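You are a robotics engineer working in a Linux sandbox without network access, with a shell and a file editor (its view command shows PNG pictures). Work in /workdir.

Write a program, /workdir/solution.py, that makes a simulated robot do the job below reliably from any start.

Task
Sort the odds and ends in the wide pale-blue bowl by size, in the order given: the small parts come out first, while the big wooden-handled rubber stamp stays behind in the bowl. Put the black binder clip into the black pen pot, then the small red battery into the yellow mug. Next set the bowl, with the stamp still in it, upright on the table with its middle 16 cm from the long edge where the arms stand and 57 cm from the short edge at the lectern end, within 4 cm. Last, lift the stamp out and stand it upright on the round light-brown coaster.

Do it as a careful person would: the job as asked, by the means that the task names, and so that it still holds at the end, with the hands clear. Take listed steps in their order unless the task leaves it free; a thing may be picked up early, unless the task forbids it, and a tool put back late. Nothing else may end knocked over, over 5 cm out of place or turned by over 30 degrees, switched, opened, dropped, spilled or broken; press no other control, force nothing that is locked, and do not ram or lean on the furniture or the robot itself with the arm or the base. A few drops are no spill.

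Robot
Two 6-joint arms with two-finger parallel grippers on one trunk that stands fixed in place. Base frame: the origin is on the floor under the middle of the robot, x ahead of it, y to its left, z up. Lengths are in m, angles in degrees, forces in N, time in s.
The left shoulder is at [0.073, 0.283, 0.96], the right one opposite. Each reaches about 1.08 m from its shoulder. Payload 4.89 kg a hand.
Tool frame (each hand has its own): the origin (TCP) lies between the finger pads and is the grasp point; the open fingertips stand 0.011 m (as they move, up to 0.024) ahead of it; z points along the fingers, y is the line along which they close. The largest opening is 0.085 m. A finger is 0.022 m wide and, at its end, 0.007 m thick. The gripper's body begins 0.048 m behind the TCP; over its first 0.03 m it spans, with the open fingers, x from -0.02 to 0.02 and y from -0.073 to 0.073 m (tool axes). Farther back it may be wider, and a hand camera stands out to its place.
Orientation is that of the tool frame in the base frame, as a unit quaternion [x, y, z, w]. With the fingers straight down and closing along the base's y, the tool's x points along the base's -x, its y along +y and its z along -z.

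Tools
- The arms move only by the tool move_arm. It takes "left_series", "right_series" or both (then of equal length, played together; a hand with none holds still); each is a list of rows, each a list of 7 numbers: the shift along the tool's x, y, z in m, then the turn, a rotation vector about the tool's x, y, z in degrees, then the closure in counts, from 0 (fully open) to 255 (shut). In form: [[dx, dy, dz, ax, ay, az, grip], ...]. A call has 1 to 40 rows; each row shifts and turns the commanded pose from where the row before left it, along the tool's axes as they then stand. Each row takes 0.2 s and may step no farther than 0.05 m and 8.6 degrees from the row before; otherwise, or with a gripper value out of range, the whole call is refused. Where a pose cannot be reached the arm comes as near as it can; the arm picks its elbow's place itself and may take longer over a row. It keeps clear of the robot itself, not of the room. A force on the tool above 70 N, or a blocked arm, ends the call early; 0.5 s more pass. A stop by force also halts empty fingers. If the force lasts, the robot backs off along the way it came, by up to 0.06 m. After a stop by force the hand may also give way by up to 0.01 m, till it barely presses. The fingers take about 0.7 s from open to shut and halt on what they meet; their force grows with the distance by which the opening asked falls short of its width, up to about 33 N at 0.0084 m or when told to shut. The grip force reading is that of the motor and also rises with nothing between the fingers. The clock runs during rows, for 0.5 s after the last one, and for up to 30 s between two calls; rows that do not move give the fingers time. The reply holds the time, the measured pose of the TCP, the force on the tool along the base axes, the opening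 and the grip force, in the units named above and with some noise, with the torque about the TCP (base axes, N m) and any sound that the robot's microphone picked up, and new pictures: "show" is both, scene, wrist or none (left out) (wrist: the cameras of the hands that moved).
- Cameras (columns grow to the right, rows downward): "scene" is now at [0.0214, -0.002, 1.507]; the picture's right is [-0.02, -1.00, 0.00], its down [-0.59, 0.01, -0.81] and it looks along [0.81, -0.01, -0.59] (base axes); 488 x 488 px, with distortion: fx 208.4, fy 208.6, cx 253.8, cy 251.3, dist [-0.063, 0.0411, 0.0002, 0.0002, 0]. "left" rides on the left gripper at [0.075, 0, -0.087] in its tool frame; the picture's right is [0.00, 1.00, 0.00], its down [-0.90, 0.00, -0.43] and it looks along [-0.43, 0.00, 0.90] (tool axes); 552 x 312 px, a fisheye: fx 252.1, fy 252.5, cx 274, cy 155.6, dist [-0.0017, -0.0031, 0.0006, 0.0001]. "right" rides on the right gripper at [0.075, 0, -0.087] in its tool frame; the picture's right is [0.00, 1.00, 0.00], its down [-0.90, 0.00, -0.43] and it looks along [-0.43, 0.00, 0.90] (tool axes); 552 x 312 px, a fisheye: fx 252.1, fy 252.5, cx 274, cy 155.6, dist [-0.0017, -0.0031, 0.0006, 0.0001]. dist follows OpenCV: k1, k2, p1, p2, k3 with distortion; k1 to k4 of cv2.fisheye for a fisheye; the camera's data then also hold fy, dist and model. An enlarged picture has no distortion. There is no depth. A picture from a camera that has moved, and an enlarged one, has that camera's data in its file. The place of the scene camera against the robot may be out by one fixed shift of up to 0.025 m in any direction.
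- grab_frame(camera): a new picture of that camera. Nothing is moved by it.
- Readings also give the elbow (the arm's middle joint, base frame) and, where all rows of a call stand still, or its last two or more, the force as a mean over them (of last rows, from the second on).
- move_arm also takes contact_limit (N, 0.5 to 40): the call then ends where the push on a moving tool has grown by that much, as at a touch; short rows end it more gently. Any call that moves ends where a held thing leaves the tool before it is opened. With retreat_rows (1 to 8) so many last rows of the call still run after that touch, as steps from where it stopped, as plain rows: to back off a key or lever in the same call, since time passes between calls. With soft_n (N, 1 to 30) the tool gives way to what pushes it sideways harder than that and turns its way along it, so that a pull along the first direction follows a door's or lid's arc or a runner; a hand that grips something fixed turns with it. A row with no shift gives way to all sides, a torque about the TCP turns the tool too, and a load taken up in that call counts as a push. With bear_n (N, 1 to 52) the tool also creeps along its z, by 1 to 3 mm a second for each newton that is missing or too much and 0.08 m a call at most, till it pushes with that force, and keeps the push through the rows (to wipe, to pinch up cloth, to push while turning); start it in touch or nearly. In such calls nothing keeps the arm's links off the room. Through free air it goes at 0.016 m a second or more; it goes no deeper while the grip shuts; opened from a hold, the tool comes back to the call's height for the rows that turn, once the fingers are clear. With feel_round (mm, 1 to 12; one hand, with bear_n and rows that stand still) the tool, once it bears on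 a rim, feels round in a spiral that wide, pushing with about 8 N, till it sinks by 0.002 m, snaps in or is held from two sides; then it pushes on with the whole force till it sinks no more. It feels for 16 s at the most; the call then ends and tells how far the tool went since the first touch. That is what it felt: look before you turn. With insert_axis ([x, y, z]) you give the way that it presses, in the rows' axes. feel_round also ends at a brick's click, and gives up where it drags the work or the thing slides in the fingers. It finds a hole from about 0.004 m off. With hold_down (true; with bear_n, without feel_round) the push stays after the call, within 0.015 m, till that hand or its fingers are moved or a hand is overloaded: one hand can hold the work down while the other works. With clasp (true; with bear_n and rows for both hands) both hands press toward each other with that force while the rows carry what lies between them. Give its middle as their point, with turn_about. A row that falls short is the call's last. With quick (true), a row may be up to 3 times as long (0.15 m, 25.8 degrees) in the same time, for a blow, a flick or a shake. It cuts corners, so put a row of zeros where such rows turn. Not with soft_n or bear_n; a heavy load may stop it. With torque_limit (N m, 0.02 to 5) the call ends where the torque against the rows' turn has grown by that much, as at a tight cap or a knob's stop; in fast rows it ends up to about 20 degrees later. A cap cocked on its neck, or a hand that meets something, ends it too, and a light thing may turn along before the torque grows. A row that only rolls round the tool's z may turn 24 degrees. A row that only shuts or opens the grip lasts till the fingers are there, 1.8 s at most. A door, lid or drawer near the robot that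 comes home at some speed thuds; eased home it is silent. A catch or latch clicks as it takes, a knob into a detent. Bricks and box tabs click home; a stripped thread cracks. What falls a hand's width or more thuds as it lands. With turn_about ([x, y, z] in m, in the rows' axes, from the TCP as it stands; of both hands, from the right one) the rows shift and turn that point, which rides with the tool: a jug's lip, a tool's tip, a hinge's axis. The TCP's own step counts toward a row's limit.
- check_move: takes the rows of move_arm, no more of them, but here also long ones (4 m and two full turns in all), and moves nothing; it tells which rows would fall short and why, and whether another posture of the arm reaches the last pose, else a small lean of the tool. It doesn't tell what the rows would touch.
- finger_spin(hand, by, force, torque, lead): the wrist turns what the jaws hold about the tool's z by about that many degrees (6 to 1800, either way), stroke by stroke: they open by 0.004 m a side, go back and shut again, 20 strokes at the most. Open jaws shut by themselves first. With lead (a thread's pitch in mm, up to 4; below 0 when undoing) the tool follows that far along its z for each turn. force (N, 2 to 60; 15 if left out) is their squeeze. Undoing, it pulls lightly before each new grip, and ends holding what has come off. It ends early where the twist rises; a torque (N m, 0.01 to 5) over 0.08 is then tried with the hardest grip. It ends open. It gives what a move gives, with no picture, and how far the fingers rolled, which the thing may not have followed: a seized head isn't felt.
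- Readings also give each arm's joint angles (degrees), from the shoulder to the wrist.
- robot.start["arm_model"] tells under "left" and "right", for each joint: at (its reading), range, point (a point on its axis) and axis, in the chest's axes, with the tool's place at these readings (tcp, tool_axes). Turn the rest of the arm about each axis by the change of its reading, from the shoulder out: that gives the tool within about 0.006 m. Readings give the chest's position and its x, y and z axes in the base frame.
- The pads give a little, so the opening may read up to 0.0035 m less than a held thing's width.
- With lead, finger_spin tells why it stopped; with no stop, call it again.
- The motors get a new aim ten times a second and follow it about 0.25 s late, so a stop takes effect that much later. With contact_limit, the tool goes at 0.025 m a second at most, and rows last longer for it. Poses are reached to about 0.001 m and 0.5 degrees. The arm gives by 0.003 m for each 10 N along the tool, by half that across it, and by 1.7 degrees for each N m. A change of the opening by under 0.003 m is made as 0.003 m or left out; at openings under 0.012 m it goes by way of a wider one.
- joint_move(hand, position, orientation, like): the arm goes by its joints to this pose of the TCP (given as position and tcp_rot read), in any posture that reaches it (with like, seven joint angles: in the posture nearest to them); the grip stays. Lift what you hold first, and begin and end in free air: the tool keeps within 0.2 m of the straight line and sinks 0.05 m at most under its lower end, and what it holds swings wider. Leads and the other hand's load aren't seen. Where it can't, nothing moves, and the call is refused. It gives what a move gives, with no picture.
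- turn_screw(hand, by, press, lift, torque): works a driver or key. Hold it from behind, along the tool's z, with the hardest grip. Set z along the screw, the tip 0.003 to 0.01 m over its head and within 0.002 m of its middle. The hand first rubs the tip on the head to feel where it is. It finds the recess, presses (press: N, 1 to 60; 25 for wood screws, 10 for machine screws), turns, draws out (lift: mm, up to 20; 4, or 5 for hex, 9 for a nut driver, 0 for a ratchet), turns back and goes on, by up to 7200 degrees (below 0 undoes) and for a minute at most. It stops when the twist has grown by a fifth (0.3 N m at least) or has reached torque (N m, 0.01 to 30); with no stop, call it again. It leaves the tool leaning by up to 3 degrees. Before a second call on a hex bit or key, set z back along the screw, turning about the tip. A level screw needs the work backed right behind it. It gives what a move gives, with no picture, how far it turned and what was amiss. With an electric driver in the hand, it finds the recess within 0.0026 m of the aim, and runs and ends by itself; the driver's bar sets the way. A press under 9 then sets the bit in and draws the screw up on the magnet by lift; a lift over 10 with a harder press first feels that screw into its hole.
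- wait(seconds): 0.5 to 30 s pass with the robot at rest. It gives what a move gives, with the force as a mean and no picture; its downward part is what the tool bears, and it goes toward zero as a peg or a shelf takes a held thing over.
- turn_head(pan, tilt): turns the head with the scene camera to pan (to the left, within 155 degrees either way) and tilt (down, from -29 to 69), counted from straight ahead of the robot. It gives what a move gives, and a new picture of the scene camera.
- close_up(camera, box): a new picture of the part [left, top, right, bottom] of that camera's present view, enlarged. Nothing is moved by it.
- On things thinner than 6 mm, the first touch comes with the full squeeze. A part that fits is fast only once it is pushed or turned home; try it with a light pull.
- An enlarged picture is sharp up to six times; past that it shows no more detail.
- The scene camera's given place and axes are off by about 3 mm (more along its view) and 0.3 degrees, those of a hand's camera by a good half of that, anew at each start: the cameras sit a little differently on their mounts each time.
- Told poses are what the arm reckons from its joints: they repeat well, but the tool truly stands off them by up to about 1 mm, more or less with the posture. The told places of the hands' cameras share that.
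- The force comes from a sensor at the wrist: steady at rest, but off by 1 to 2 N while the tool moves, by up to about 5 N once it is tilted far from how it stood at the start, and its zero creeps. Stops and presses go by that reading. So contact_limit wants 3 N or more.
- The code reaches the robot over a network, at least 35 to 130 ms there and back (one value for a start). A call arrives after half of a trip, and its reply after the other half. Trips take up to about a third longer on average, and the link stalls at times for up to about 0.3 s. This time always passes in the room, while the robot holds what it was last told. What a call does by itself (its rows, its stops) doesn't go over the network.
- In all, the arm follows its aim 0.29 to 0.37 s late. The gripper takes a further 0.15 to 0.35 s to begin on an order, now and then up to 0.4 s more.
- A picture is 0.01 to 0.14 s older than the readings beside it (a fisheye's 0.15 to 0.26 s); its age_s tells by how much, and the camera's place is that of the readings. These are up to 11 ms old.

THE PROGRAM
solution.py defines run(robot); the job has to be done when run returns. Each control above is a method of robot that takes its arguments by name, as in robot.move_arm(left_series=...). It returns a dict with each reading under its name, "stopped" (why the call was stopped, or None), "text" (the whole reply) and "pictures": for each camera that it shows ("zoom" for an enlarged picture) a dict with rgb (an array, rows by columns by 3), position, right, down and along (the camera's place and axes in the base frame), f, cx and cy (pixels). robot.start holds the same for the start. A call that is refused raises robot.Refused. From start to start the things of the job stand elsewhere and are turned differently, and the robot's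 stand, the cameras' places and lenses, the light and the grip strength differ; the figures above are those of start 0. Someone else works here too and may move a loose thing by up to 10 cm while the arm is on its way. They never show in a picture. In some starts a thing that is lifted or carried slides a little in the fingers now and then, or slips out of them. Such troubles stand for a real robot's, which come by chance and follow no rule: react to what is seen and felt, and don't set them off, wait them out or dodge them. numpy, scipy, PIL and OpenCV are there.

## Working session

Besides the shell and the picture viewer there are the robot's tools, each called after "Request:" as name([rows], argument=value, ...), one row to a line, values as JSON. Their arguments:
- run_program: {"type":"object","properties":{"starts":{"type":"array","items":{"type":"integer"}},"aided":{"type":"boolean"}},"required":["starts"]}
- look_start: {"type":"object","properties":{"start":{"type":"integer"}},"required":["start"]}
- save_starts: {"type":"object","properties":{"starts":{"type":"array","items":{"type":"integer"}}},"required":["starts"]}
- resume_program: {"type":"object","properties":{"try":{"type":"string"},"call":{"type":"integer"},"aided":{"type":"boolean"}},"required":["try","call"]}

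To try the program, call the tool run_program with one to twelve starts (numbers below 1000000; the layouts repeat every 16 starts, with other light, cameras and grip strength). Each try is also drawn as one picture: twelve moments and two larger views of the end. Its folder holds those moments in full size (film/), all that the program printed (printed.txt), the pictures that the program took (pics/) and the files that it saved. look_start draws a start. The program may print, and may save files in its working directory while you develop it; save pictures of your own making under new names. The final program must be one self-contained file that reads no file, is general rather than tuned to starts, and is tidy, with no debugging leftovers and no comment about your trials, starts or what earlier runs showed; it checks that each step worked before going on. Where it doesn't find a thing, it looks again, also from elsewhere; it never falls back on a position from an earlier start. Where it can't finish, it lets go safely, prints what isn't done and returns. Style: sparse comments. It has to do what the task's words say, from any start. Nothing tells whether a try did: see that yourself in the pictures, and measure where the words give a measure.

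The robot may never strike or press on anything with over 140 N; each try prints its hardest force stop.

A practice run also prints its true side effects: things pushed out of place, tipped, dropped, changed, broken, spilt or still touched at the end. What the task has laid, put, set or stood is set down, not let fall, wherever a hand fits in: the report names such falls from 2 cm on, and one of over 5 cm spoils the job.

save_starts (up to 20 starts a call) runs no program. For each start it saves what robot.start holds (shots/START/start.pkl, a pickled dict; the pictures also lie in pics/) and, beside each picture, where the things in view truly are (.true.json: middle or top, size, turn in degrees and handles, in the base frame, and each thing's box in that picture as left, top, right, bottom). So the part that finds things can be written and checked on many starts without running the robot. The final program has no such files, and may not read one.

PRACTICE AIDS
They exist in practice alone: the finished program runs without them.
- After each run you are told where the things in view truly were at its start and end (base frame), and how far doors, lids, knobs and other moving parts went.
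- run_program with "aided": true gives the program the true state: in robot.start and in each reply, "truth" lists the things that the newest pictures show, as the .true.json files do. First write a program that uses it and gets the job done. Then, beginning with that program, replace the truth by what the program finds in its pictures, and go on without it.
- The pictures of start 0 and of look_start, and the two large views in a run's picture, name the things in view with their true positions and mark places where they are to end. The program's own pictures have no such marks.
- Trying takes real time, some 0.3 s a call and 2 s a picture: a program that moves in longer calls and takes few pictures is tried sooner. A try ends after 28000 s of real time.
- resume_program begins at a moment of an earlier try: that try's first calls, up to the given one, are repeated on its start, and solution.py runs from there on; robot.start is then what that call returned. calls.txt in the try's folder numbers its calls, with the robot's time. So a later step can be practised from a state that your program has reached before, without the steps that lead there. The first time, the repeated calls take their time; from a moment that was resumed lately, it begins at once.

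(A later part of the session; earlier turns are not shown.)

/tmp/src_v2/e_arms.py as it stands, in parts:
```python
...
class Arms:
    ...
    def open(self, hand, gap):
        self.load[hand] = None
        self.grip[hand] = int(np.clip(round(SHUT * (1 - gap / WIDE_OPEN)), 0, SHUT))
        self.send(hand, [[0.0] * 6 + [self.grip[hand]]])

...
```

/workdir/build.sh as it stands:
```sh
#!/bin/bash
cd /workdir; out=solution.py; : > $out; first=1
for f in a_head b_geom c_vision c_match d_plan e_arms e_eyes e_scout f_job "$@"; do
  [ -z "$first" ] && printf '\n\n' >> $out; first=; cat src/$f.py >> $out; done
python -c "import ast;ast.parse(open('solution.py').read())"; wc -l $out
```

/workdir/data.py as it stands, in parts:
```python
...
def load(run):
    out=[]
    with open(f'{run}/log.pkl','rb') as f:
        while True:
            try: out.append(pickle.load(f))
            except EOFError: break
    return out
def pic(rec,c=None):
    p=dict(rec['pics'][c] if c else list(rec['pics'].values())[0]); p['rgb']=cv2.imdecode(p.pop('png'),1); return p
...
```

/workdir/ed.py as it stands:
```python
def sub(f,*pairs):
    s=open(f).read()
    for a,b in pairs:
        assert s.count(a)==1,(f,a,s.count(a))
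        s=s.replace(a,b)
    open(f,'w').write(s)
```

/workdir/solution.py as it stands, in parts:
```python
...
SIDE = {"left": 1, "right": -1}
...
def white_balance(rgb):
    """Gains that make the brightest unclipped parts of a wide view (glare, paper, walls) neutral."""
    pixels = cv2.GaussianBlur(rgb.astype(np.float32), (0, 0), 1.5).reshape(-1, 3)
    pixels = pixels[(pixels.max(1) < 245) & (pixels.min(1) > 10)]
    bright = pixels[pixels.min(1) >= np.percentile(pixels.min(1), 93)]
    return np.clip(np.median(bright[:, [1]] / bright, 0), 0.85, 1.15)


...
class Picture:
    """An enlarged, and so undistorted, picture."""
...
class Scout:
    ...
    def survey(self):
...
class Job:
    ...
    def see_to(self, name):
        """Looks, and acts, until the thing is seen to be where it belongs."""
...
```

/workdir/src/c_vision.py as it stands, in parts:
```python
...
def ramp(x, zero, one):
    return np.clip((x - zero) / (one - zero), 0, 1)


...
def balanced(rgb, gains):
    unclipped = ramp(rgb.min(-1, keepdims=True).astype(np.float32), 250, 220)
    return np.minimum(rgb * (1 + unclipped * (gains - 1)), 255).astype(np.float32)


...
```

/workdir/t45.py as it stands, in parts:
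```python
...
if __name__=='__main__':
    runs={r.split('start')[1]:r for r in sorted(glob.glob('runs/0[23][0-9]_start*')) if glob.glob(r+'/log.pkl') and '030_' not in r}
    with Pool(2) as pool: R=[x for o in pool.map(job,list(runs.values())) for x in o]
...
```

```bash
cd /workdir && for s in 138 234; do echo == $s; grep -v "^       " runs/040_start$s/out.txt | cut -c1-150 | head -90; grep " NO " runs/040_start$s/out.txt | cut -c1-150; done
```

```text
== 138
  0.0 #0 survey 
  6.7 #2 find_table 
 19.8 #11 look_ahead clip
 19.8 #11 find_round left pot
 28.4 #15 look_into_bowl left
 28.4 #15 find_round left bowl
    calibrated left [2.3, -0.3, 1.2]
    -> choose clip pot left score 6.3/0.3 at [0.8, 0.083, 0.78] z [0.0, -0.14, -0.99] w 0.032 cpu 1.8
 40.7 #20 take clip
 55.1 #22 unmoved left
    shut 0.032
   ~ truth clip [0.8, 0.088, 0.763] -> [0.8, 0.101, 0.86] 0.0 1 call 26
 65.6 #26 deliver clip
   ~ truth clip [0.8, 0.101, 0.86] -> [0.867, 0.414, 0.885] 29.0 8 call 27
 70.5 #27 unmoved left
 70.5 #28 insert 
   ~ truth clip [0.867, 0.413, 0.885] -> [0.867, 0.414, 0.816] 29.0 8 call 29
   ~ truth clip [0.867, 0.414, 0.816] -> [0.863, 0.417, 0.762] 34.0 0 call 30
 75.8 #30 back_off 
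 79.7 #32 look_into left clip pot
 79.7 #32 find_round left pot
 82.1 #34 look_ahead battery
 82.1 #34 find_round right mug
 90.1 #37 look_into_bowl right
 90.1 #37 find_round right bowl
    calibrated right [1.8, -3.0, -0.2]
    -> choose battery mug right score 4.1/-1.2 at [0.792, 0.01, 0.782] z [-0.07, 0.07, -1.0] w 0.014 cpu 1.5
101.3 #41 take battery
111.7 #43 unmoved right
    shut 0.0144
   ~ truth battery [0.79, 0.034, 0.761] -> [0.797, 0.028, 0.861] 1.0 90 call 47
122.0 #47 deliver battery
   ~ truth battery [0.797, 0.028, 0.861] -> [0.652, -0.34, 0.883] -31.0 118 call 48
128.8 #49 unmoved right
128.8 #50 insert 
   ~ truth battery [0.652, -0.34, 0.885] -> [0.652, -0.34, 0.803] -31.0 118 call 51
   ~ truth battery [0.652, -0.34, 0.803] -> [0.644, -0.34, 0.764] -34.0 90 call 52
135.3 #52 back_off 
139.8 #54 look_into right battery mug
139.8 #54 find_round right mug
141.8 #56 look_ahead bowl
149.5 #59 look_into_bowl left
149.5 #59 find_round left bowl
    -> choose bowl table left score 7.0/11.0 at [0.76, -0.021, 0.801] z [0.13, 0.23, -0.96] w 0.005 cpu 0.0
155.8 #63 take bowl
163.2 #65 unmoved left
   ~ truth bowl [0.8, 0.05, 0.783] -> [0.803, 0.044, 0.783] -4.0 0 call 68
   ~ truth stamp [0.831, 0.045, 0.792] -> [0.834, 0.037, 0.793] -4.0 0 call 68
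    shut 0.0027
   ~ truth bowl [0.803, 0.044, 0.783] -> [0.803, 0.044, 0.813] -4.0 1 call 69
   ~ truth stamp [0.834, 0.037, 0.793] -> [0.833, 0.037, 0.823] -4.0 1 call 69
172.7 #69 deliver bowl
   ~ truth bowl [0.803, 0.044, 0.813] -> [0.695, 0.258, 0.813] -4.0 1 call 70
   ~ truth stamp [0.833, 0.037, 0.823] -> [0.725, 0.251, 0.822] -4.0 1 call 70
176.6 #70 set_down 
   ~ truth bowl [0.695, 0.258, 0.813] -> [0.695, 0.258, 0.784] -4.0 1 call 71
   ~ truth stamp [0.725, 0.251, 0.822] -> [0.726, 0.251, 0.793] -4.0 1 call 71
   ~ stopped 71 stopped in row 4 (left hand): the force on the tool changed by as much as was asked; the commanded pose now li
180.2 #72 back_off 
184.7 #74 look_into_bowl left
184.7 #74 find_round left bowl
190.6 #78 look_ahead stamp
190.6 #78 find_round left coaster
212.3 #90 look_into_bowl left
212.3 #90 find_round left bowl
    -> choose stamp coaster left score 7.0/11.0 at [0.725, 0.249, 0.816] z [0.42, -0.03, -0.91] w 0.030 cpu 0.3
218.9 #94 take stamp
228.6 #96 unmoved left
    shut 0.0296
   ~ truth stamp [0.725, 0.249, 0.793] -> [0.725, 0.249, 0.883] -4.0 0 call 100
237.5 #100 deliver stamp
    -> sag 0.0
   ~ truth stamp [0.725, 0.249, 0.883] -> [0.817, 0.178, 0.829] -4.0 0 call 102
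   ~ truth stamp [0.817, 0.178, 0.829] -> [0.966, 0.084, 0.828] 0.0 0 call 103
244.3 #103 unmoved left
244.3 #104 set_down 
   ~ truth stamp [0.966, 0.084, 0.828] -> [0.966, 0.083, 0.795] 1.0 0 call 105
   ~ stopped 105 stopped in row 4 (left hand): the force on the tool changed by as much as was asked; the commanded pose now li
248.4 #106 back_off 
252.2 #108 find_round left coaster
257.8 #110 look_at left stamp
265.2 #114 find_round left bowl
end t 275.2 calls 117 cpu 29
       11 bowl NO  0.13 0.78 [0.597, 0.609, 0.75]  err [-202.6, 559.1]
       11 bowl NO  0.11 0.93 [0.581, -0.516, 0.75]  err [-218.7, -566.2]
       11 mug NO  0.59 0.06 [0.848, 0.404, 0.75]  err [198.1, 752.1]
       11 mug NO  0.58 0.11 [0.848, 0.405, 0.75]  err [198.1, 753.3]
       11 pot NO  0.22 0.99 [0.966, -0.398, 0.75]  err [95.5, -810.9]
       11 coaster NO  0.27 0.91 [0.917, 0.839, 0.75]  err [-48.6, 752.7]
       11 coaster NO  0.61 0.58 [0.94, 0.085, 0.75]  err [-25.8, -0.6]
       11 coaster NO  0.21 0.41 [1.186, -0.153, 0.75]  err [219.8, -238.6]
       11 tall glass NO  0.40 0.00 [0.644, 0.471, 0.75]  err [-235.6, 670.8]
       11 glass NO  0.38 0.00 [1.043, 0.023, 0.75]  err [383.5, -457.3]
       11 glass NO  0.33 0.00 [0.993, -0.037, 0.75]  err [332.8, -517.0]
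       20 stamp NO  0.28 0.63 [0.83, 0.044, 0.754] tilt 0 err [-0.6, -0.9, 0.5]
       63 stamp NO  0.24 0.68 [0.83, 0.043, 0.754] tilt 0 err [-0.6, -1.6, 0.5]
       78 stamp NO  0.32 0.65 [0.724, 0.249, 0.754] tilt 0 err [-1.0, -2.4, 0.5]
       80 coaster NO  0.15 0.79 [0.514, 0.337, 0.75]  err [-452.4, 251.0]
       82 coaster NO  0.25 0.78 [0.504, 0.398, 0.75]  err [-461.7, 312.2]
       84 coaster NO  0.04 0.90 [0.496, 0.002, 0.75]  err [-470.3, -84.1]
       86 coaster NO  0.23 0.45 [1.009, 0.361, 0.75]  err [43.4, 274.6]
       94 stamp NO  0.31 0.68 [0.725, 0.249, 0.754] tilt 0 err [0.3, -1.8, 0.5]
       114 stamp NO  0.32 0.77 [0.966, 0.081, 0.756] tilt 0 err [-0.2, -2.6, 0.5]
== 234
  0.0 #0 survey 
  6.1 #2 find_table 
 20.4 #12 look_ahead clip
 20.4 #12 find_round left pot
 26.3 #14 look_into_bowl left
 26.3 #14 find_round left bowl
    calibrated left [-0.1, -1.8, 0.3]
    -> choose clip pot left score 6.3/0.3 at [0.801, 0.083, 0.78] z [0.0, -0.14, -0.99] w 0.032 cpu 1.9
 36.6 #18 take clip
 49.5 #20 unmoved left
    shut 0.032
   ~ truth clip [0.8, 0.088, 0.762] -> [0.801, 0.101, 0.861] 0.0 0 call 24
 59.5 #24 deliver clip
   ~ truth clip [0.801, 0.101, 0.861] -> [0.868, 0.418, 0.882] 30.0 12 call 25
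 64.2 #25 unmoved left
 64.2 #26 insert 
   ~ truth clip [0.868, 0.418, 0.882] -> [0.868, 0.418, 0.813] 30.0 12 call 27
   ~ truth clip [0.868, 0.418, 0.813] -> [0.87, 0.416, 0.762] 34.0 0 call 28
 69.8 #28 back_off 
 73.6 #30 look_into left clip pot
 73.6 #30 find_round left pot
 75.9 #32 look_ahead battery
 75.9 #32 find_round right mug
 87.1 #38 look_into_bowl right
 87.1 #38 find_round right bowl
    calibrated right [-0.6, 0.5, -4.8]
    -> choose battery mug right score 4.3/-1.0 at [0.793, 0.009, 0.782] z [-0.07, 0.07, -1.0] w 0.014 cpu 1.6
 99.4 #43 take battery
110.1 #45 unmoved right
    shut 0.0144
   ~ truth battery [0.791, 0.035, 0.761] -> [0.791, 0.029, 0.761] 1.0 90 call 49
   ~ stopped 49 stopped in row 5 (right hand): the held thing left the tool; the commanded pose is now the measured one
   !! take battery Lost 
119.0 #49 fell battery
119.0 #49 back_off 
123.9 #52 look_into_bowl right
123.9 #52 find_round right bowl
    -> choose battery mug right score 5.5/0.3 at [0.793, 0.008, 0.782] z [-0.07, 0.07, -1.0] w 0.014 cpu 1.5
129.6 #56 take battery
136.8 #58 unmoved right
    shut 0.0144
   ~ truth battery [0.793, 0.029, 0.761] -> [0.797, 0.022, 0.859] 1.0 90 call 62
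147.0 #62 deliver battery
   ~ truth battery [0.797, 0.022, 0.859] -> [0.652, -0.35, 0.882] -32.0 110 call 63
152.3 #63 unmoved right
152.3 #64 insert 
   ~ truth battery [0.652, -0.349, 0.882] -> [0.65, -0.349, 0.803] -33.0 110 call 65
   ~ truth battery [0.65, -0.349, 0.803] -> [0.644, -0.352, 0.764] -31.0 90 call 66
157.7 #66 back_off 
162.1 #68 look_into right battery mug
162.1 #68 find_round right mug
164.1 #70 look_ahead bowl
171.6 #73 look_into_bowl left
171.6 #73 find_round left bowl
    -> choose bowl table left score 7.0/11.0 at [0.761, -0.021, 0.801] z [0.13, 0.23, -0.96] w 0.005 cpu 0.0
177.8 #77 take bowl
184.4 #79 unmoved left
   ~ truth bowl [0.8, 0.05, 0.783] -> [0.803, 0.044, 0.784] -4.0 1 call 82
   ~ truth stamp [0.831, 0.045, 0.792] -> [0.834, 0.037, 0.794] -7.0 1 call 82
    shut 0.0027
   ~ truth bowl [0.803, 0.044, 0.784] -> [0.803, 0.046, 0.81] -4.0 3 call 83
   ~ truth stamp [0.834, 0.037, 0.794] -> [0.835, 0.044, 0.819] -4.0 3 call 83
194.9 #83 deliver bowl
   ~ truth bowl [0.803, 0.046, 0.81] -> [0.693, 0.26, 0.811] -4.0 3 call 84
   ~ truth stamp [0.835, 0.044, 0.819] -> [0.725, 0.258, 0.82] -4.0 3 call 84
198.8 #84 set_down 
   ~ truth bowl [0.693, 0.26, 0.811] -> [0.694, 0.262, 0.788] -3.0 5 call 85
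   ~ truth stamp [0.725, 0.258, 0.82] -> [0.726, 0.26, 0.796] -3.0 5 call 85
   ~ stopped 85 stopped in row 3 (left hand): the force on the tool changed by as much as was asked; the commanded pose now li
   ~ stopped 86 stopped in row 2 (left hand): the force on the tool changed by as much as was asked; the commanded pose now li
   ~ truth bowl [0.694, 0.262, 0.788] -> [0.692, 0.262, 0.783] -2.0 0 call 87
   ~ truth stamp [0.727, 0.26, 0.796] -> [0.723, 0.263, 0.792] -1.0 0 call 87
203.0 #87 back_off 
207.0 #89 look_into_bowl left
207.0 #89 find_round left bowl
212.2 #93 look_ahead stamp
212.2 #93 find_round left coaster
231.4 #105 look_into_bowl left
231.4 #105 find_round left bowl
    -> choose stamp coaster left score 6.9/10.9 at [0.724, 0.261, 0.816] z [0.36, -0.21, -0.91] w 0.030 cpu 0.4
237.8 #109 take stamp
245.4 #111 unmoved left
    shut 0.0296
   ~ truth stamp [0.723, 0.262, 0.793] -> [0.723, 0.261, 0.883] -1.0 0 call 115
254.4 #115 deliver stamp
    -> sag 0.0
   ~ truth stamp [0.723, 0.261, 0.883] -> [0.815, 0.183, 0.828] -1.0 0 call 117
   ~ truth stamp [0.815, 0.183, 0.828] -> [0.966, 0.087, 0.829] 9.0 0 call 118
261.3 #118 unmoved left
261.3 #119 set_down 
       12 bowl NO  0.18 0.64 [0.61, 0.655, 0.75]  err [-189.6, 604.9]
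       12 bowl NO  0.09 0.75 [0.585, -0.516, 0.75]  err [-215.1, -566.5]
       12 mug NO  0.61 0.06 [0.854, 0.414, 0.75]  err [204.3, 761.7]
       12 mug NO  0.51 0.14 [0.851, 0.412, 0.75]  err [201.5, 760.1]
       12 pot NO  0.20 0.99 [0.971, -0.392, 0.75]  err [100.0, -805.1]
       12 coaster NO  0.23 0.87 [0.925, 0.851, 0.75]  err [-41.1, 765.0]
       12 coaster NO  0.59 0.56 [0.947, 0.096, 0.75]  err [-19.4, 9.8]
       12 coaster NO  0.20 0.39 [1.182, -0.153, 0.75]  err [216.0, -239.0]
       12 glass NO  0.42 0.00 [1.049, 0.033, 0.75]  err [389.0, -446.5]
       12 glass NO  0.34 0.00 [1.122, -0.369, 0.75]  err [461.7, -849.0]
       95 coaster NO  0.11 0.88 [0.505, 0.307, 0.75]  err [-460.5, 220.7]
       97 coaster NO  0.22 0.64 [0.522, 0.4, 0.75]  err [-443.6, 314.3]
       99 coaster NO  0.46 0.00 [0.731, 0.275, 0.75]  err [-235.2, 189.0]
       101 coaster NO  0.10 0.71 [0.52, 0.233, 0.75]  err [-445.9, 147.0]
```

```bash
cd /workdir && cat data.py; cat > /tmp/c121.py <<'EOF'
import data,numpy as np,cv2
from solution import *
L=data.load('runs/032_start121'); G={c:white_balance(data.pic(L[0],c)['rgb']) for c in L[0]['pics']}; print(G)
t=[]
for n in (82,102):
    r=[x for x in L if x['n']==n][0]; d=data.pic(r); p=Picture(d,G[r['kw']['camera']])
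    print(r['kw'],r['tag'],d['rgb'][d['rgb'].shape[0]//2-20:d['rgb'].shape[0]//2+20,d['rgb'].shape[1]//2-20:d['rgb'].shape[1]//2+20].reshape(-1,3).mean(0))
    t.append(np.hstack([cv2.resize(a,(400,400)) for a in (d['rgb'],p.rgb.astype(np.uint8),np.dstack([(p.colours['cork']*255).astype(np.uint8)]*3))]))
cv2.imwrite('v/c121.png',np.vstack(t)[...,::-1])
EOF
PYTHONPATH=.:$PYTHONPATH python /tmp/c121.py
```

```text
import pickle,glob,cv2,numpy as np
def load(run):
    out=[]
    with open(f'{run}/log.pkl','rb') as f:
        while True:
            try: out.append(pickle.load(f))
            except EOFError: break
    return out
def pic(rec,c=None):
    p=dict(rec['pics'][c] if c else list(rec['pics'].values())[0]); p['rgb']=cv2.imdecode(p.pop('png'),1); return p
RUNS=sorted(glob.glob('/workdir/runs/00[678]_start*'),key=lambda r:int(r.split('start')[1]))
def tagged(L,tag): return [r for r in L[1:] if r['pics'] and r['tag']==tag and r['call'] in('close_up','grab_frame','turn_head')]
{'scene': array([1.0177232, 1.       , 1.005549 ], dtype=float32), 'right': array([0.9585353, 1.       , 1.013101 ], dtype=float32), 'left': array([0.9478467, 1.       , 1.0214236], dtype=float32)}
{'camera': 'left', 'box': [191, 0, 356, 135]} find_round left coaster [254.001875 250.89     220.414375]
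{'camera': 'left', 'box': [193, 0, 358, 134]} find_round left coaster [254.263125 241.07375  212.129375]
```

View /workdir/v/c121.png

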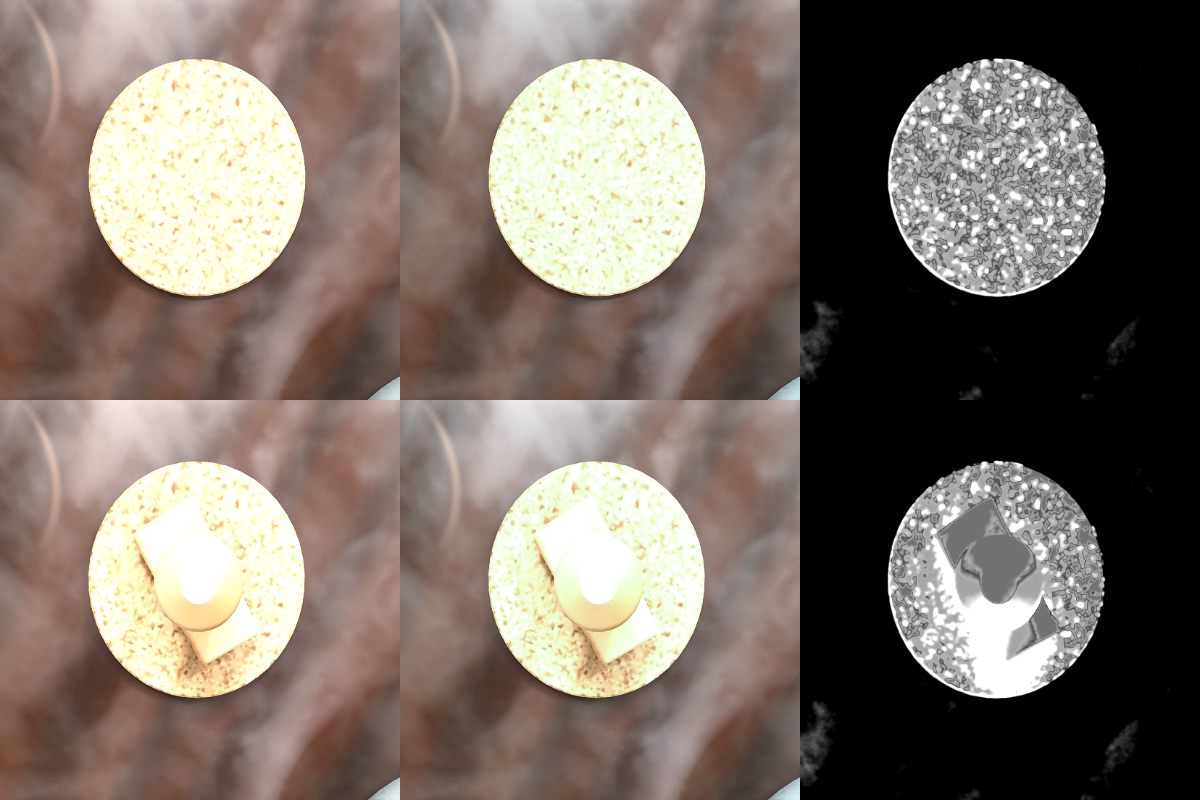

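```bash
cd /workdir && cp /tmp/cs.pkl /tmp/cs_before.pkl && cat > /tmp/e2.py <<'EOF'
import ed
ed.sub('src/c_vision.py',
('''    unclipped = ramp(rgb.min(-1, keepdims=True).astype(np.float32), 250, 220)
    return np.minimum(rgb * (1 + unclipped * (gains - 1)), 255).astype(np.float32)
''','''    rgb = rgb.astype(np.float32)
    unclipped = ramp(rgb.min(-1, keepdims=True), 250, 220) * ramp(rgb, 254, 235)
    return np.minimum(rgb * (1 + unclipped * (gains - 1)), 255).astype(np.float32)
'''))
EOF
PYTHONPATH=. python /tmp/e2.py && ./build.sh && sed -i "s#runs/0\[23\]\[0-9\]_start\*#runs/0[234][0-9]_start*#" t45.py && PYTHONPATH=.:$PYTHONPATH timeout 570 python t45.py 2>&1 | tail -20;  python - <<'EOF'
import pickle
R=pickle.load(open('/tmp/cs.pkl','rb'))
for lab,k in (('coaster',4),('stamp',8),('battery',6),('clip',4),('bowl',4),('mug',3)):
    print(lab,sorted([r for r in R if r[2]==lab],key=lambda r:r[6])[:k])
EOF
```

```text
1737 solution.py
scene gains [1.0126923  1.         0.99678846] [0.03214542 0.         0.02510082] [0.96100003 1.         0.92699999] [1.14199996 1.         1.04299998]
S-bowl 52 least (0.28, 0.55) outline [0.43 0.43 0.47 0.58] colour before [0.72 0.8  0.82 0.89] after [0.8  0.8  0.83 0.89]
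S-coaster 52 least (0.3, 0.7) outline [0.38 0.4  0.42 0.5 ] colour before [0.77 0.77 0.79 0.94] after [0.78 0.78 0.8  0.94]
S-mug 76 least (0.25, 0.55) outline [0.32 0.36 0.4  0.47] colour before [0.69 0.79 0.82 0.92] after [0.81 0.84 0.86 0.92]
S-pot 74 least (0.38, 0.5) outline [0.46 0.55 0.58 0.64] colour before [0.91 0.94 0.95 0.98] after [0.94 0.95 0.96 0.98]
battery 135 least (0.3, 0.3) outline [0.28 0.53 0.59 0.67] colour before [0.24 0.44 0.5  0.62] after [0.26 0.44 0.51 0.62]
bowl 222 least (0.28, 0.55) outline [0.49 0.51 0.54 0.58] colour before [0.02 0.63 0.99 1.  ] after [0.72 0.93 1.   1.  ]
clip 74 least (0.36, 0.42) outline [0.12 0.25 0.41 0.58] colour before [0.41 0.45 0.67 0.7 ] after [0.41 0.45 0.7  0.7 ]
coaster 93 least (0.3, 0.7) outline [0.47 0.8  0.92 0.97] colour before [0.85 0.87 0.97 1.  ] after [0.85 0.93 0.98 1.  ]
mug 108 least (0.25, 0.55) outline [0.46 0.51 0.66 0.76] colour before [0.23 0.59 0.84 0.97] after [0.84 0.91 0.95 0.97]
pot 118 least (0.38, 0.5) outline [0.67 0.69 0.8  0.89] colour before [0.54 0.72 0.89 1.  ] after [0.69 0.79 0.91 1.  ]
stamp 244 least (0.2, 0.6) outline [0.31 0.39 0.42 0.49] colour before [0.49 0.64 0.77 0.9 ] after [0.64 0.7  0.79 0.9 ]
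table 104 least (0.35, 0.65) outline [0.63 0.66 0.7  0.82] colour before [0.64 0.64 0.67 0.84] after [0.63 0.66 0.67 0.84]
coaster [('032_start121', 102, 'coaster', 0.98, 0.98, 0.85, 0.85), ('040_start138', 80, 'coaster', 0.47, 0.47, 0.85, 0.86), ('032_start121', 82, 'coaster', 0.98, 0.98, 0.95, 0.94), ('031_start56', 98, 'coaster', 0.97, 0.97, 0.96, 0.95)]
stamp [('023_start35', 62, 'stamp', 0.54, 0.54, 0.65, 0.64), ('024_start8', 19, 'stamp', 0.46, 0.46, 0.64, 0.65), ('023_start45', 62, 'stamp', 0.5, 0.5, 0.56, 0.66), ('024_start8', 27, 'stamp', 0.51, 0.52, 0.65, 0.67), ('032_start113', 61, 'stamp', 0.52, 0.52, 0.49, 0.67), ('022_start4', 110, 'stamp', 0.45, 0.45, 0.62, 0.7), ('031_start53', 61, 'stamp', 0.53, 0.53, 0.72, 0.7), ('025_start32', 30, 'stamp', 0.46, 0.46, 0.65, 0.71)]
battery [('025_start37', 75, 'battery', 0.28, 0.28, 0.24, 0.26), ('024_start13', 55, 'battery', 0.37, 0.37, 0.3, 0.29), ('022_start7', 47, 'battery', 0.5, 0.5, 0.45, 0.42), ('032_start49', 67, 'battery', 0.53, 0.58, 0.49, 0.45), ('025_start38', 38, 'battery', 0.62, 0.63, 0.46, 0.46), ('024_start8', 19, 'battery', 0.68, 0.68, 0.45, 0.48)]
clip [('040_start243', 17, 'clip', 0.24, 0.23, 0.41, 0.41), ('024_start13', 19, 'clip', 0.12, 0.12, 0.42, 0.42), ('025_start37', 42, 'clip', 0.68, 0.68, 0.53, 0.49), ('031_start51', 17, 'clip', 0.31, 0.3, 0.48, 0.49)]
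bowl [('022_start14', 100, 'bowl', 0.52, 0.52, 0.72, 0.72), ('032_start49', 37, 'bowl', 0.59, 0.59, 0.56, 0.91), ('024_start0', 15, 'bowl', 0.59, 0.59, 0.75, 0.92), ('024_start0', 23, 'bowl', 0.57, 0.57, 0.79, 0.93)]
mug [('024_start8', 85, 'mug', 0.64, 0.65, 0.9, 0.84), ('031_start60', 52, 'mug', 0.8, 0.8, 0.72, 0.9), ('024_start10', 75, 'mug', 0.46, 0.46, 0.91, 0.91)]
```

```bash
cd /workdir && sed -n 40,60p runs/034_start142/calls.txt | cut -c1-200; cat runs/034_start142/printed.txt; ls runs | tail -30
```

```text
40 102.7 s move_arm
41 108.1 s move_arm
42 108.2 s close_up
43 113.3 s move_arm
44 116.1 s move_arm
45 118.6 s move_arm
46 120.5 s move_arm
47 122.0 s move_arm
48 123.8 s move_arm
49 127.0 s move_arm
50 127.2 s close_up
51 130.4 s move_arm
52 130.5 s close_up
53 135.4 s move_arm
54 135.6 s close_up
55 139.4 s move_arm
56 139.5 s close_up
57 143.3 s move_arm
58 144.7 s move_arm
59 144.8 s close_up
60 147.9 s move_arm
Stopped: the battery could not be moved.
Not done: the battery is not in the mug; the bowl is not in its place; the stamp does not stand on the coaster.
033_start127
033_start128
033_start129
033_start130
033_start131
033_start132
033_start133
033_start134
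033_start135
034_start136
034_start137
034_start138
034_start139
034_start140
034_start141
034_start142
034_start143
034_start144
034_start145
034_start146
034_start147
035_start138
040_start138
040_start142
040_start208
040_start234
040_start237
040_start243
040_start267
040_start274
```

```bash
cd /workdir && PYTHONPATH=.:$PYTHONPATH python - <<'EOF'
import data
from solution import *
L=data.load('runs/040_start142'); G={c:white_balance(data.pic(L[0],c)['rgb']).round(4).tolist() for c in L[0]['pics']}
open('src/dev_resume2.py','w').write('''_init3 = Job.__init__
def _init4(self, robot):
    robot.start = dict(robot.start, pictures={h: robot.grab_frame(camera=h)['pictures'][h] for h in [*SIDE, 'scene']})
    _init3(self, robot)
    self.scout.eyes.gains = {k: np.array(v, np.float32) for k, v in %r.items()}
Job.__init__ = _init4
def _work(self):
    self.scout.survey(); self.scout.unseen.discard('clip'); self.finished.add('clip')
    self.see_to('battery')
Job.work = _work
''' % G)
EOF
./build.sh dev_log dev_resume2
```

```text
1845 solution.py
```

Request:
resume_program(try="034_start142", call=48, aided=true)

```text
start 142: the program ran to its end; ended at 619 s after 186 calls; force stops 0; side effects: jug was pushed out of place; picture: runs/041_start142/film.png
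truly, at the start (base frame, m): binder clip middle [0.85, 0.038, 0.762], turned -1.0 degrees; pen pot middle [0.822, 0.39, 0.799], turned 33.0 degrees; rechargeable cell middle [0.841, -0.016, 0.761], turned 0.0 degrees; mug middle [0.756, -0.377, 0.797], turned 97.0 degrees; rinsing bowl middle [0.85, 0.0, 0.783], turned 0.0 degrees; meeting table top [0.94, -0.243, 0.75], turned 0.0 degrees; rubber stamp middle [0.881, -0.005, 0.792], turned 0.0 degrees; coaster middle [0.982, 0.171, 0.753], turned -40.0 degrees; water glass middle [0.71, 0.43, 0.81], turned 0.0 degrees
truly, at the end (base frame, m): binder clip middle [0.817, 0.392, 0.762], turned 33.0 degrees; pen pot middle [0.82, 0.388, 0.799], turned 33.0 degrees; rechargeable cell middle [0.833, -0.055, 0.779], turned 60.0 degrees; mug middle [0.756, -0.377, 0.797], turned 97.0 degrees; rinsing bowl middle [0.849, -0.003, 0.783], turned 1.0 degrees; meeting table top [0.94, -0.243, 0.75], turned 0.0 degrees; rubber stamp middle [0.88, -0.007, 0.792], turned 1.0 degrees; coaster middle [0.982, 0.171, 0.753], turned -40.0 degrees; water glass middle [0.71, 0.43, 0.81], turned 0.0 degrees
truly, parts that move: speech length dial turns from 0 (shut) to 180 (open) degrees: 0 at the start, 0 to 0 on the way, 0 at the end; start and stop key slides from 0 (shut) to 2 (open) mm: -0 at the start, -0 to -0 on the way, -0 at the end; reset key slides from 0 (shut) to 2 (open) mm: -0 at the start, -0 to -0 on the way, -0 at the end; phone stopwatch key slides from 0 (shut) to 1 (open) mm: -0 at the start, -0 to -0 on the way, -0 at the end; orange microphone switch slides from 0 (shut) to 10 (open) mm: -0 at the start, -0 to -0 on the way, -0 at the end; timer power switch slides from 0 (shut) to 12 (open) mm: 0 at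 the start, 0 to 0 on the way, 0 at the end; bell plunger slides from 0 (shut) to 6 (open) mm: -0 at the start, -0 to -0 on the way, -0 at the end
Stopped: the battery is not to be seen.
Not done: the battery is not in the mug; the bowl is not in its place; the stamp does not stand on the coaster.
```

```bash
cd /workdir && cut -c1-170 runs/041_start142/out.txt | sed -n 1,200p
```

```text
123.8 #3 survey 
129.2 #4 find_table 
       6 table ok  0.82 0.91 [0.582, 0.781, 0.75]  rel top [-357.8, 1024.1] yaw -0.1
       9 table ok  0.80 0.89 [0.582, 0.782, 0.75]  rel top [-357.6, 1024.6] yaw -0.2
       14 bowl NO  0.12 0.72 [0.646, 0.574, 0.75]  err [-202.8, 576.8]
       14 bowl ok  0.65 0.88 [0.841, 0.004, 0.75]  err [-7.9, 7.4]
       14 bowl NO  0.14 0.60 [0.64, -0.563, 0.75]  err [-208.7, -559.9]
       14 mug NO  0.63 0.00 [0.808, 0.393, 0.75]  err [49.6, 788.4]
       14 mug NO  0.19 0.41 [0.936, -0.081, 0.75]  err [177.5, 314.3]
       14 mug ok  0.42 0.91 [0.75, -0.385, 0.75]  err [-8.2, 10.0]
       14 pot ok  0.60 0.97 [0.806, 0.391, 0.75]  err [-14.3, 3.3]
       14 pot NO  0.14 0.96 [0.774, -0.264, 0.75]  err [-46.2, -652.2]
       14 pot NO  0.19 0.95 [1.036, -0.453, 0.75]  err [215.6, -840.6]
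       14 coaster ok  0.64 1.00 [0.971, 0.177, 0.75]  err [-10.6, 6.4]
       14 coaster ok  0.70 1.00 [0.971, 0.178, 0.75]  err [-10.8, 6.6]
       14 coaster NO  0.27 0.44 [1.055, -0.083, 0.75]  err [73.0, -253.9]
       14 tall glass NO  0.41 0.00 [0.696, 0.433, 0.75]  err [-233.8, 683.3]
       14 tall glass ok  0.57 0.00 [0.922, -0.24, 0.75]  err [-7.5, 10.4]
       14 tall glass ok  0.61 0.00 [0.922, -0.24, 0.75]  err [-8.1, 10.4]
       14 glass ok  0.58 0.00 [0.696, 0.433, 0.75]  err [-13.7, 3.0]
       14 glass NO  0.32 0.00 [1.074, -0.019, 0.75]  err [363.5, -448.5]
       14 glass NO  0.32 0.00 [0.782, -0.362, 0.75]  err [71.7, -792.0]
144.7 #14 look_ahead battery
144.7 #14 find_round right mug
       16 mug ok  0.56 0.98 [0.759, -0.395, 0.75]  err [1.2, 0.5]
150.8 #16 look_into_bowl right
150.8 #16 find_round right bowl
       18 bowl ok  0.55 1.00 [0.849, -0.003, 0.75]  err [0.3, -0.4]
       20 bowl ok  0.55 1.00 [0.849, -0.003, 0.752]  err [0.2, -0.3]
       20 bowl ok  0.59 1.00 [0.852, -0.003, 0.753]  err [2.7, -0.4]
    calibrated right [1.2, -1.2, 2.2]
       20 bowl ok  0.58 1.00 [0.851, -0.003, 0.75]  err [1.9, -0.2]
       20 stamp ok  0.39 0.93 [0.882, -0.009, 0.754] tilt 0 err [1.6, -1.5, 0.5]
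       20 battery NO  0.49 0.00 [0.834, -0.056, 0.78] tilt 90 err [1.1, -0.7, 1.2]
       25 battery NO  0.19 0.32 [0.899, 0.164, 0.757] tilt 0 err [66.1, 219.3, -21.8]
       25 battery NO  0.46 0.00 [0.822, -0.096, 0.757] tilt 0 err [-10.6, -40.7, -21.8]
       25 battery NO  0.44 0.00 [0.776, -0.064, 0.757] tilt 0 err [-56.7, -9.2, -21.8]
177.2 #25 look_into right battery mug
177.2 #25 find_round right mug
       29 mug ok  0.47 0.97 [0.759, -0.396, 0.75]  err [1.0, -1.0]
191.8 #31 look_into_bowl right
191.8 #31 find_round right bowl
       33 bowl ok  0.54 1.00 [0.85, -0.003, 0.75]  err [0.8, -0.2]
       35 bowl ok  0.57 1.00 [0.851, -0.003, 0.75]  err [2.1, 0.3]
       35 stamp ok  0.35 0.97 [0.882, -0.008, 0.754] tilt 0 err [1.8, -0.9, 0.5]
       35 battery NO  0.43 0.03 [0.835, -0.057, 0.78] tilt 90 err [1.7, -1.5, 1.2]
202.0 #35 look_into_bowl left
202.0 #35 find_round left bowl
       40 bowl ok  0.54 1.00 [0.849, -0.002, 0.75]  err [-0.0, 1.2]
       42 bowl ok  0.54 1.00 [0.849, -0.002, 0.752]  err [0.0, 1.2]
       42 bowl ok  0.59 1.00 [0.851, -0.006, 0.752]  err [2.2, -2.7]
    calibrated left [0.3, 2.2, 2.5]
       42 bowl ok  0.58 1.00 [0.851, -0.003, 0.75]  err [1.8, -0.3]
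       42 stamp ok  0.37 0.93 [0.882, -0.008, 0.754] tilt 0 err [1.5, -1.4, 0.5]
       42 battery NO  0.47 0.00 [0.833, -0.057, 0.78] tilt 90 err [0.5, -1.5, 1.2]
       44 battery NO  0.32 0.12 [0.913, 0.145, 0.776] tilt 90 err [80.2, 199.8, -2.8]
       44 battery NO  0.19 0.23 [0.848, 0.181, 0.757] tilt 0 err [15.1, 236.1, -21.8]
       44 battery NO  0.35 0.00 [0.919, 0.06, 0.757] tilt 0 err [85.7, 115.4, -21.8]
       48 battery NO  0.18 0.33 [1.005, -0.01, 0.757] tilt 0 err [172.0, 44.8, -21.8]
       48 battery NO  0.50 0.00 [0.962, -0.264, 0.776] tilt 90 err [128.8, -209.0, -2.8]
       48 battery NO  0.40 0.00 [0.919, -0.285, 0.757] tilt 0 err [85.9, -230.1, -21.8]
       53 battery NO  0.16 0.45 [0.74, 0.211, 0.776] tilt 90 err [-93.2, 266.5, -2.8]
       53 battery NO  0.49 0.00 [0.785, 0.022, 0.761] tilt 0 err [-47.6, 76.7, -17.8]
       53 battery NO  0.19 0.26 [0.74, 0.167, 0.757] tilt 0 err [-92.7, 222.1, -21.8]
       58 battery NO  0.34 0.03 [0.645, -0.097, 0.757] tilt 0 err [-188.1, -42.2, -21.8]
       58 battery NO  0.60 0.00 [0.578, -0.273, 0.757] tilt 0 err [-254.8, -218.5, -21.8]
       58 battery NO  0.47 0.00 [0.58, -0.156, 0.757] tilt 0 err [-253.4, -101.0, -21.8]
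       62 battery NO  0.46 0.00 [1.188, 0.162, 0.757] tilt 0 err [354.8, 216.9, -21.8]
       62 battery NO  0.42 0.00 [1.081, -0.087, 0.757] tilt 0 err [247.9, -32.2, -21.8]
       62 battery NO  0.39 0.01 [1.096, 0.186, 0.757] tilt 0 err [262.6, 240.5, -21.8]
       67 battery NO  0.13 1.00 [1.196, -0.272, 0.776] tilt 90 err [362.5, -217.1, -2.8]
       67 battery ok  0.27 0.26 [1.015, 0.012, 0.757] tilt 0 err [182.0, 66.7, -21.8]
295.8 #67 look_at right battery
       71 battery NO  0.09 0.08 [1.014, 0.023, 0.757] tilt 0 err [180.6, 78.2, -21.8]
       71 battery NO  0.47 0.00 [1.107, -0.169, 0.757] tilt 0 err [273.5, -114.2, -21.8]
       74 battery NO  0.61 0.00 [0.826, 0.431, 0.761] tilt 0 err [-7.3, 486.2, -17.8]
       74 battery NO  0.45 0.00 [0.835, 0.36, 0.757] tilt 0 err [2.3, 414.8, -21.8]
       74 battery NO  0.34 0.07 [0.89, 0.392, 0.757] tilt 0 err [57.3, 447.1, -21.8]
       76 battery NO  0.43 0.22 [0.771, 0.432, 0.757] tilt 0 err [-62.1, 487.2, -21.8]
       76 battery NO  0.59 0.00 [0.579, 0.263, 0.757] tilt 0 err [-254.4, 317.8, -21.8]
       76 battery ok  0.24 0.31 [0.742, 0.339, 0.776] tilt 90 err [-91.4, 393.8, -2.8]
323.4 #76 look_at left battery
       80 battery NO  0.14 0.00 [0.689, 0.35, 0.757] tilt 0 err [-144.0, 405.2, -21.8]
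       80 battery NO  0.34 0.00 [0.79, 0.389, 0.762] tilt 33 err [-43.4, 444.5, -17.0]
       83 battery NO  0.58 0.00 [0.764, -0.442, 0.776] tilt 90 err [-69.0, -387.0, -2.8]
       83 battery NO  0.52 0.00 [0.75, -0.349, 0.757] tilt 0 err [-82.6, -294.3, -21.8]
       83 battery NO  0.35 0.07 [0.894, -0.447, 0.757] tilt 0 err [60.5, -391.9, -21.8]
       85 battery NO  0.52 0.00 [0.8, -0.377, 0.776] tilt 90 err [-32.8, -322.0, -2.8]
       85 battery NO  0.45 0.00 [0.756, -0.345, 0.757] tilt 0 err [-76.6, -290.4, -21.8]
       85 battery NO  0.60 0.00 [0.578, -0.313, 0.757] tilt 0 err [-254.5, -258.2, -21.8]
       88 battery NO  0.40 0.00 [1.111, 0.187, 0.757] tilt 0 err [278.2, 241.9, -21.8]
       88 battery NO  0.37 0.00 [1.111, 0.251, 0.757] tilt 0 err [277.8, 306.0, -21.8]
       88 battery NO  0.48 0.00 [1.214, 0.275, 0.757] tilt 0 err [380.6, 330.4, -21.8]
       93 battery ok  0.30 0.90 [1.19, -0.265, 0.757] tilt 0 err [356.8, -210.2, -21.8]
368.6 #93 look_at right battery
   ~ truth water jug [1.05, -0.45, 0.855] -> [1.063, -0.451, 0.858] 91.0 2 call 96
   ~ truth water jug [1.063, -0.452, 0.858] -> [1.065, -0.457, 0.855] 91.0 0 call 98
       99 battery NO  0.10 0.56 [1.168, -0.269, 0.757] tilt 0 err [334.9, -214.0, -21.8]
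       99 battery NO  0.17 0.98 [1.173, -0.261, 0.797] tilt 82 err [339.5, -206.4, 18.5]
       99 battery NO  0.20 0.52 [1.216, -0.237, 0.757] tilt 0 err [382.8, -182.0, -21.8]
       99 battery NO  0.55 0.00 [1.095, -0.277, 0.757] tilt 0 err [262.5, -222.0, -21.8]
       103 battery ok  0.32 0.36 [0.864, 0.63, 0.757] tilt 0 err [31.4, 684.7, -21.8]
394.0 #103 look_at left battery
       107 battery NO  0.26 0.50 [0.894, 0.634, 0.757] tilt 0 err [60.5, 688.8, -21.8]
       107 battery ok  0.26 0.50 [0.894, 0.634, 0.757] tilt 0 err [60.5, 688.8, -21.8]
       111 battery NO  0.24 0.43 [0.851, 0.631, 0.757] tilt 0 err [17.6, 685.6, -21.8]
       111 battery ok  0.24 0.43 [0.851, 0.631, 0.757] tilt 0 err [17.6, 685.6, -21.8]
       111 battery NO  0.12 0.53 [0.981, 0.607, 0.776] tilt 90 err [147.6, 661.6, -2.8]
       111 battery NO  0.18 0.86 [1.048, 0.591, 0.776] tilt 90 err [214.7, 645.9, -2.8]
       113 battery NO  0.50 0.00 [0.762, 0.382, 0.757] tilt 0 err [-70.5, 437.4, -21.8]
       113 battery NO  0.50 0.00 [0.817, 0.428, 0.78] tilt 90 err [-15.6, 482.6, 1.2]
       113 battery NO  0.49 0.00 [0.849, 0.522, 0.757] tilt 0 err [15.8, 577.1, -21.8]
   ~ truth water jug [1.065, -0.457, 0.855] -> [1.008, -0.461, 0.855] 153.0 0 call 115
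   ~ truth battery [0.833, -0.055, 0.779] -> [1.07, -0.766, 0.775] -90.0 90 call 115
   ~ truth battery [1.07, -0.766, 0.775] -> [0.833, -0.055, 0.779] 60.0 180 call 116
   ~ truth battery [0.833, -0.055, 0.779] -> [1.07, -0.766, 0.775] -90.0 90 call 116
   ~ truth battery [1.07, -0.766, 0.775] -> [0.833, -0.055, 0.779] 60.0 180 call 117
       117 battery ok  0.25 0.34 [0.923, -0.346, 0.776] tilt 90 err [89.7, -290.9, -2.8]
425.4 #117 look_at right battery
       121 battery NO  0.10 0.24 [0.925, -0.345, 0.776] tilt 90 err [91.9, -290.5, -2.8]
       121 battery NO  0.53 0.00 [0.903, -0.544, 0.757] tilt 0 err [70.5, -489.5, -21.8]
       121 battery NO  0.36 0.09 [0.906, -0.427, 0.757] tilt 0 err [73.4, -372.1, -21.8]
       125 battery ok  0.29 0.95 [1.057, 0.594, 0.757] tilt 0 err [223.6, 648.8, -21.8]
444.9 #125 look_at left battery
       129 battery NO  0.15 0.66 [1.074, 0.578, 0.776] tilt 90 err [240.7, 633.1, -2.8]
       129 battery NO  0.28 0.75 [1.097, 0.578, 0.775] tilt 84 err [263.7, 632.6, -4.2]
       129 battery ok  0.28 0.75 [1.097, 0.578, 0.775] tilt 84 err [263.7, 632.6, -4.2]
       133 battery NO  0.17 0.52 [1.067, 0.624, 0.757] tilt 0 err [234.1, 679.4, -21.8]
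       133 battery NO  0.23 0.80 [1.065, 0.625, 0.772] tilt 71 err [232.2, 679.5, -6.9]
       133 battery ok  0.23 0.80 [1.065, 0.625, 0.772] tilt 71 err [232.2, 679.5, -6.9]
       133 battery NO  0.13 0.80 [1.027, 0.62, 0.757] tilt 0 err [194.1, 674.9, -21.8]
       133 battery NO  0.48 0.00 [0.958, 0.601, 0.757] tilt 0 err [125.1, 655.6, -21.8]
       136 battery NO  0.47 0.00 [0.738, -0.354, 0.776] tilt 90 err [-95.0, -299.1, -2.8]
       136 battery NO  0.43 0.00 [0.653, -0.445, 0.776] tilt 90 err [-179.7, -389.7, -2.8]
       136 battery NO  0.35 0.00 [0.686, -0.537, 0.757] tilt 0 err [-146.9, -482.0, -21.8]
   ~ truth battery [0.833, -0.055, 0.779] -> [1.07, -0.766, 0.775] -90.0 90 call 137
   ~ truth battery [1.07, -0.766, 0.775] -> [0.833, -0.055, 0.779] 60.0 180 call 138
   ~ truth battery [0.833, -0.055, 0.779] -> [1.07, -0.766, 0.775] -90.0 90 call 138
       138 battery NO  0.47 0.00 [1.207, -0.51, 0.757] tilt 0 err [136.8, 256.2, -17.8]
       138 battery NO  0.49 0.00 [1.004, -0.518, 0.757] tilt 0 err [-66.3, 247.9, -17.8]
       138 battery NO  0.40 0.00 [0.988, -0.425, 0.757] tilt 0 err [-82.2, 340.6, -17.8]
   ~ truth battery [1.07, -0.766, 0.775] -> [0.833, -0.055, 0.779] 60.0 180 call 139
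       141 battery NO  0.22 0.68 [1.049, 0.601, 0.776] tilt 90 err [215.8, 655.9, -2.8]
       141 battery ok  0.35 0.37 [0.867, 0.633, 0.757] tilt 0 err [34.3, 688.3, -21.8]
493.4 #141 look_at left battery
       145 battery NO  0.19 0.48 [0.843, 0.632, 0.757] tilt 0 err [9.9, 686.8, -21.8]
       145 battery ok  0.43 0.32 [0.907, 0.63, 0.757] tilt 0 err [74.3, 685.3, -21.8]
502.5 #145 look_at left battery
       149 battery NO  0.23 0.50 [0.851, 0.632, 0.757] tilt 0 err [18.4, 686.5, -21.8]
       149 battery ok  0.23 0.50 [0.851, 0.632, 0.757] tilt 0 err [18.4, 686.5, -21.8]
       153 battery NO  0.26 0.39 [0.851, 0.624, 0.757] tilt 0 err [18.4, 679.4, -21.8]
       153 battery ok  0.26 0.39 [0.851, 0.624, 0.757] tilt 0 err [18.4, 679.4, -21.8]
       155 battery ok  0.26 0.49 [0.867, 0.634, 0.776] tilt 90 err [34.1, 688.8, -2.8]
526.1 #155 look_at left battery
       159 battery NO  0.26 0.48 [0.851, 0.63, 0.757] tilt 0 err [18.2, 685.2, -21.8]
       159 battery ok  0.26 0.48 [0.851, 0.63, 0.757] tilt 0 err [18.2, 685.2, -21.8]
       159 battery NO  0.18 0.40 [0.828, 0.631, 0.776] tilt 90 err [-5.0, 685.6, -2.8]
       159 battery NO  0.39 0.00 [0.68, 0.571, 0.757] tilt 0 err [-153.5, 626.5, -21.8]
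       161 battery NO  0.16 0.73 [1.033, 0.628, 0.776] tilt 90 err [200.2, 682.7, -2.8]
       161 battery ok  0.33 0.43 [1.068, 0.602, 0.757] tilt 0 err [235.2, 657.3, -21.8]
542.4 #161 look_at left battery
       165 battery NO  0.13 0.78 [1.072, 0.668, 0.757] tilt 0 err [238.6, 722.6, -21.8]
       165 battery ok  0.35 0.30 [1.057, 0.556, 0.757] tilt 0 err [223.8, 610.6, -21.8]
551.3 #165 look_at left battery
       169 battery NO  0.19 0.55 [1.044, 0.584, 0.757] tilt 0 err [211.3, 639.0, -21.8]
       169 battery NO  0.21 0.70 [1.075, 0.592, 0.774] tilt 114 err [241.9, 647.2, -5.5]
   ~ truth battery [0.833, -0.055, 0.779] -> [1.07, -0.766, 0.775] -90.0 90 call 171
   ~ truth battery [1.07, -0.766, 0.775] -> [0.833, -0.055, 0.779] 60.0 180 call 172
   ~ truth battery [0.833, -0.055, 0.779] -> [1.07, -0.766, 0.775] -90.0 90 call 172
   ~ truth battery [1.07, -0.766, 0.775] -> [0.833, -0.055, 0.779] 60.0 180 call 173
   ~ truth battery [0.833, -0.055, 0.779] -> [1.07, -0.766, 0.775] -90.0 90 call 173
       173 battery NO  0.42 0.00 [0.905, -0.584, 0.757] tilt 0 err [-164.6, 182.3, -17.8]
       173 battery NO  0.33 0.00 [0.972, -0.576, 0.776] tilt 90 err [-98.4, 190.5, 1.2]
       173 battery NO  0.31 0.00 [0.827, -0.615, 0.757] tilt 0 err [-243.2, 151.1, -17.8]
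578.7 #173 look_into_bowl right
578.7 #173 find_round right bowl
   ~ truth battery [1.07, -0.766, 0.775] -> [0.833, -0.055, 0.779] 60.0 180 call 174
       176 bowl ok  0.54 1.00 [0.851, -0.003, 0.75]  err [2.3, -0.2]
       178 bowl ok  0.56 1.00 [0.851, -0.002, 0.75]  err [2.0, 0.5]
       178 stamp ok  0.40 0.97 [0.882, -0.008, 0.754] tilt 0 err [1.9, -0.8, 0.5]
       178 battery NO  0.56 0.00 [0.835, -0.056, 0.78] tilt 90 err [1.9, -0.9, 1.2]
589.5 #178 look_into_bowl left
589.5 #178 find_round left bowl
       183 bowl ok  0.55 1.00 [0.851, -0.003, 0.75]  err [1.8, -0.3]
       185 bowl ok  0.55 1.00 [0.851, -0.003, 0.75]  err [2.1, -0.1]
       185 stamp ok  0.38 0.95 [0.881, -0.009, 0.754] tilt 0 err [1.5, -1.6, 0.5]
       185 battery NO  0.50 0.00 [0.834, -0.056, 0.78] tilt 90 err [0.8, -1.3, 1.2]
610.9 #185 back_off 
end t 618.6 calls 186 cpu 64
```

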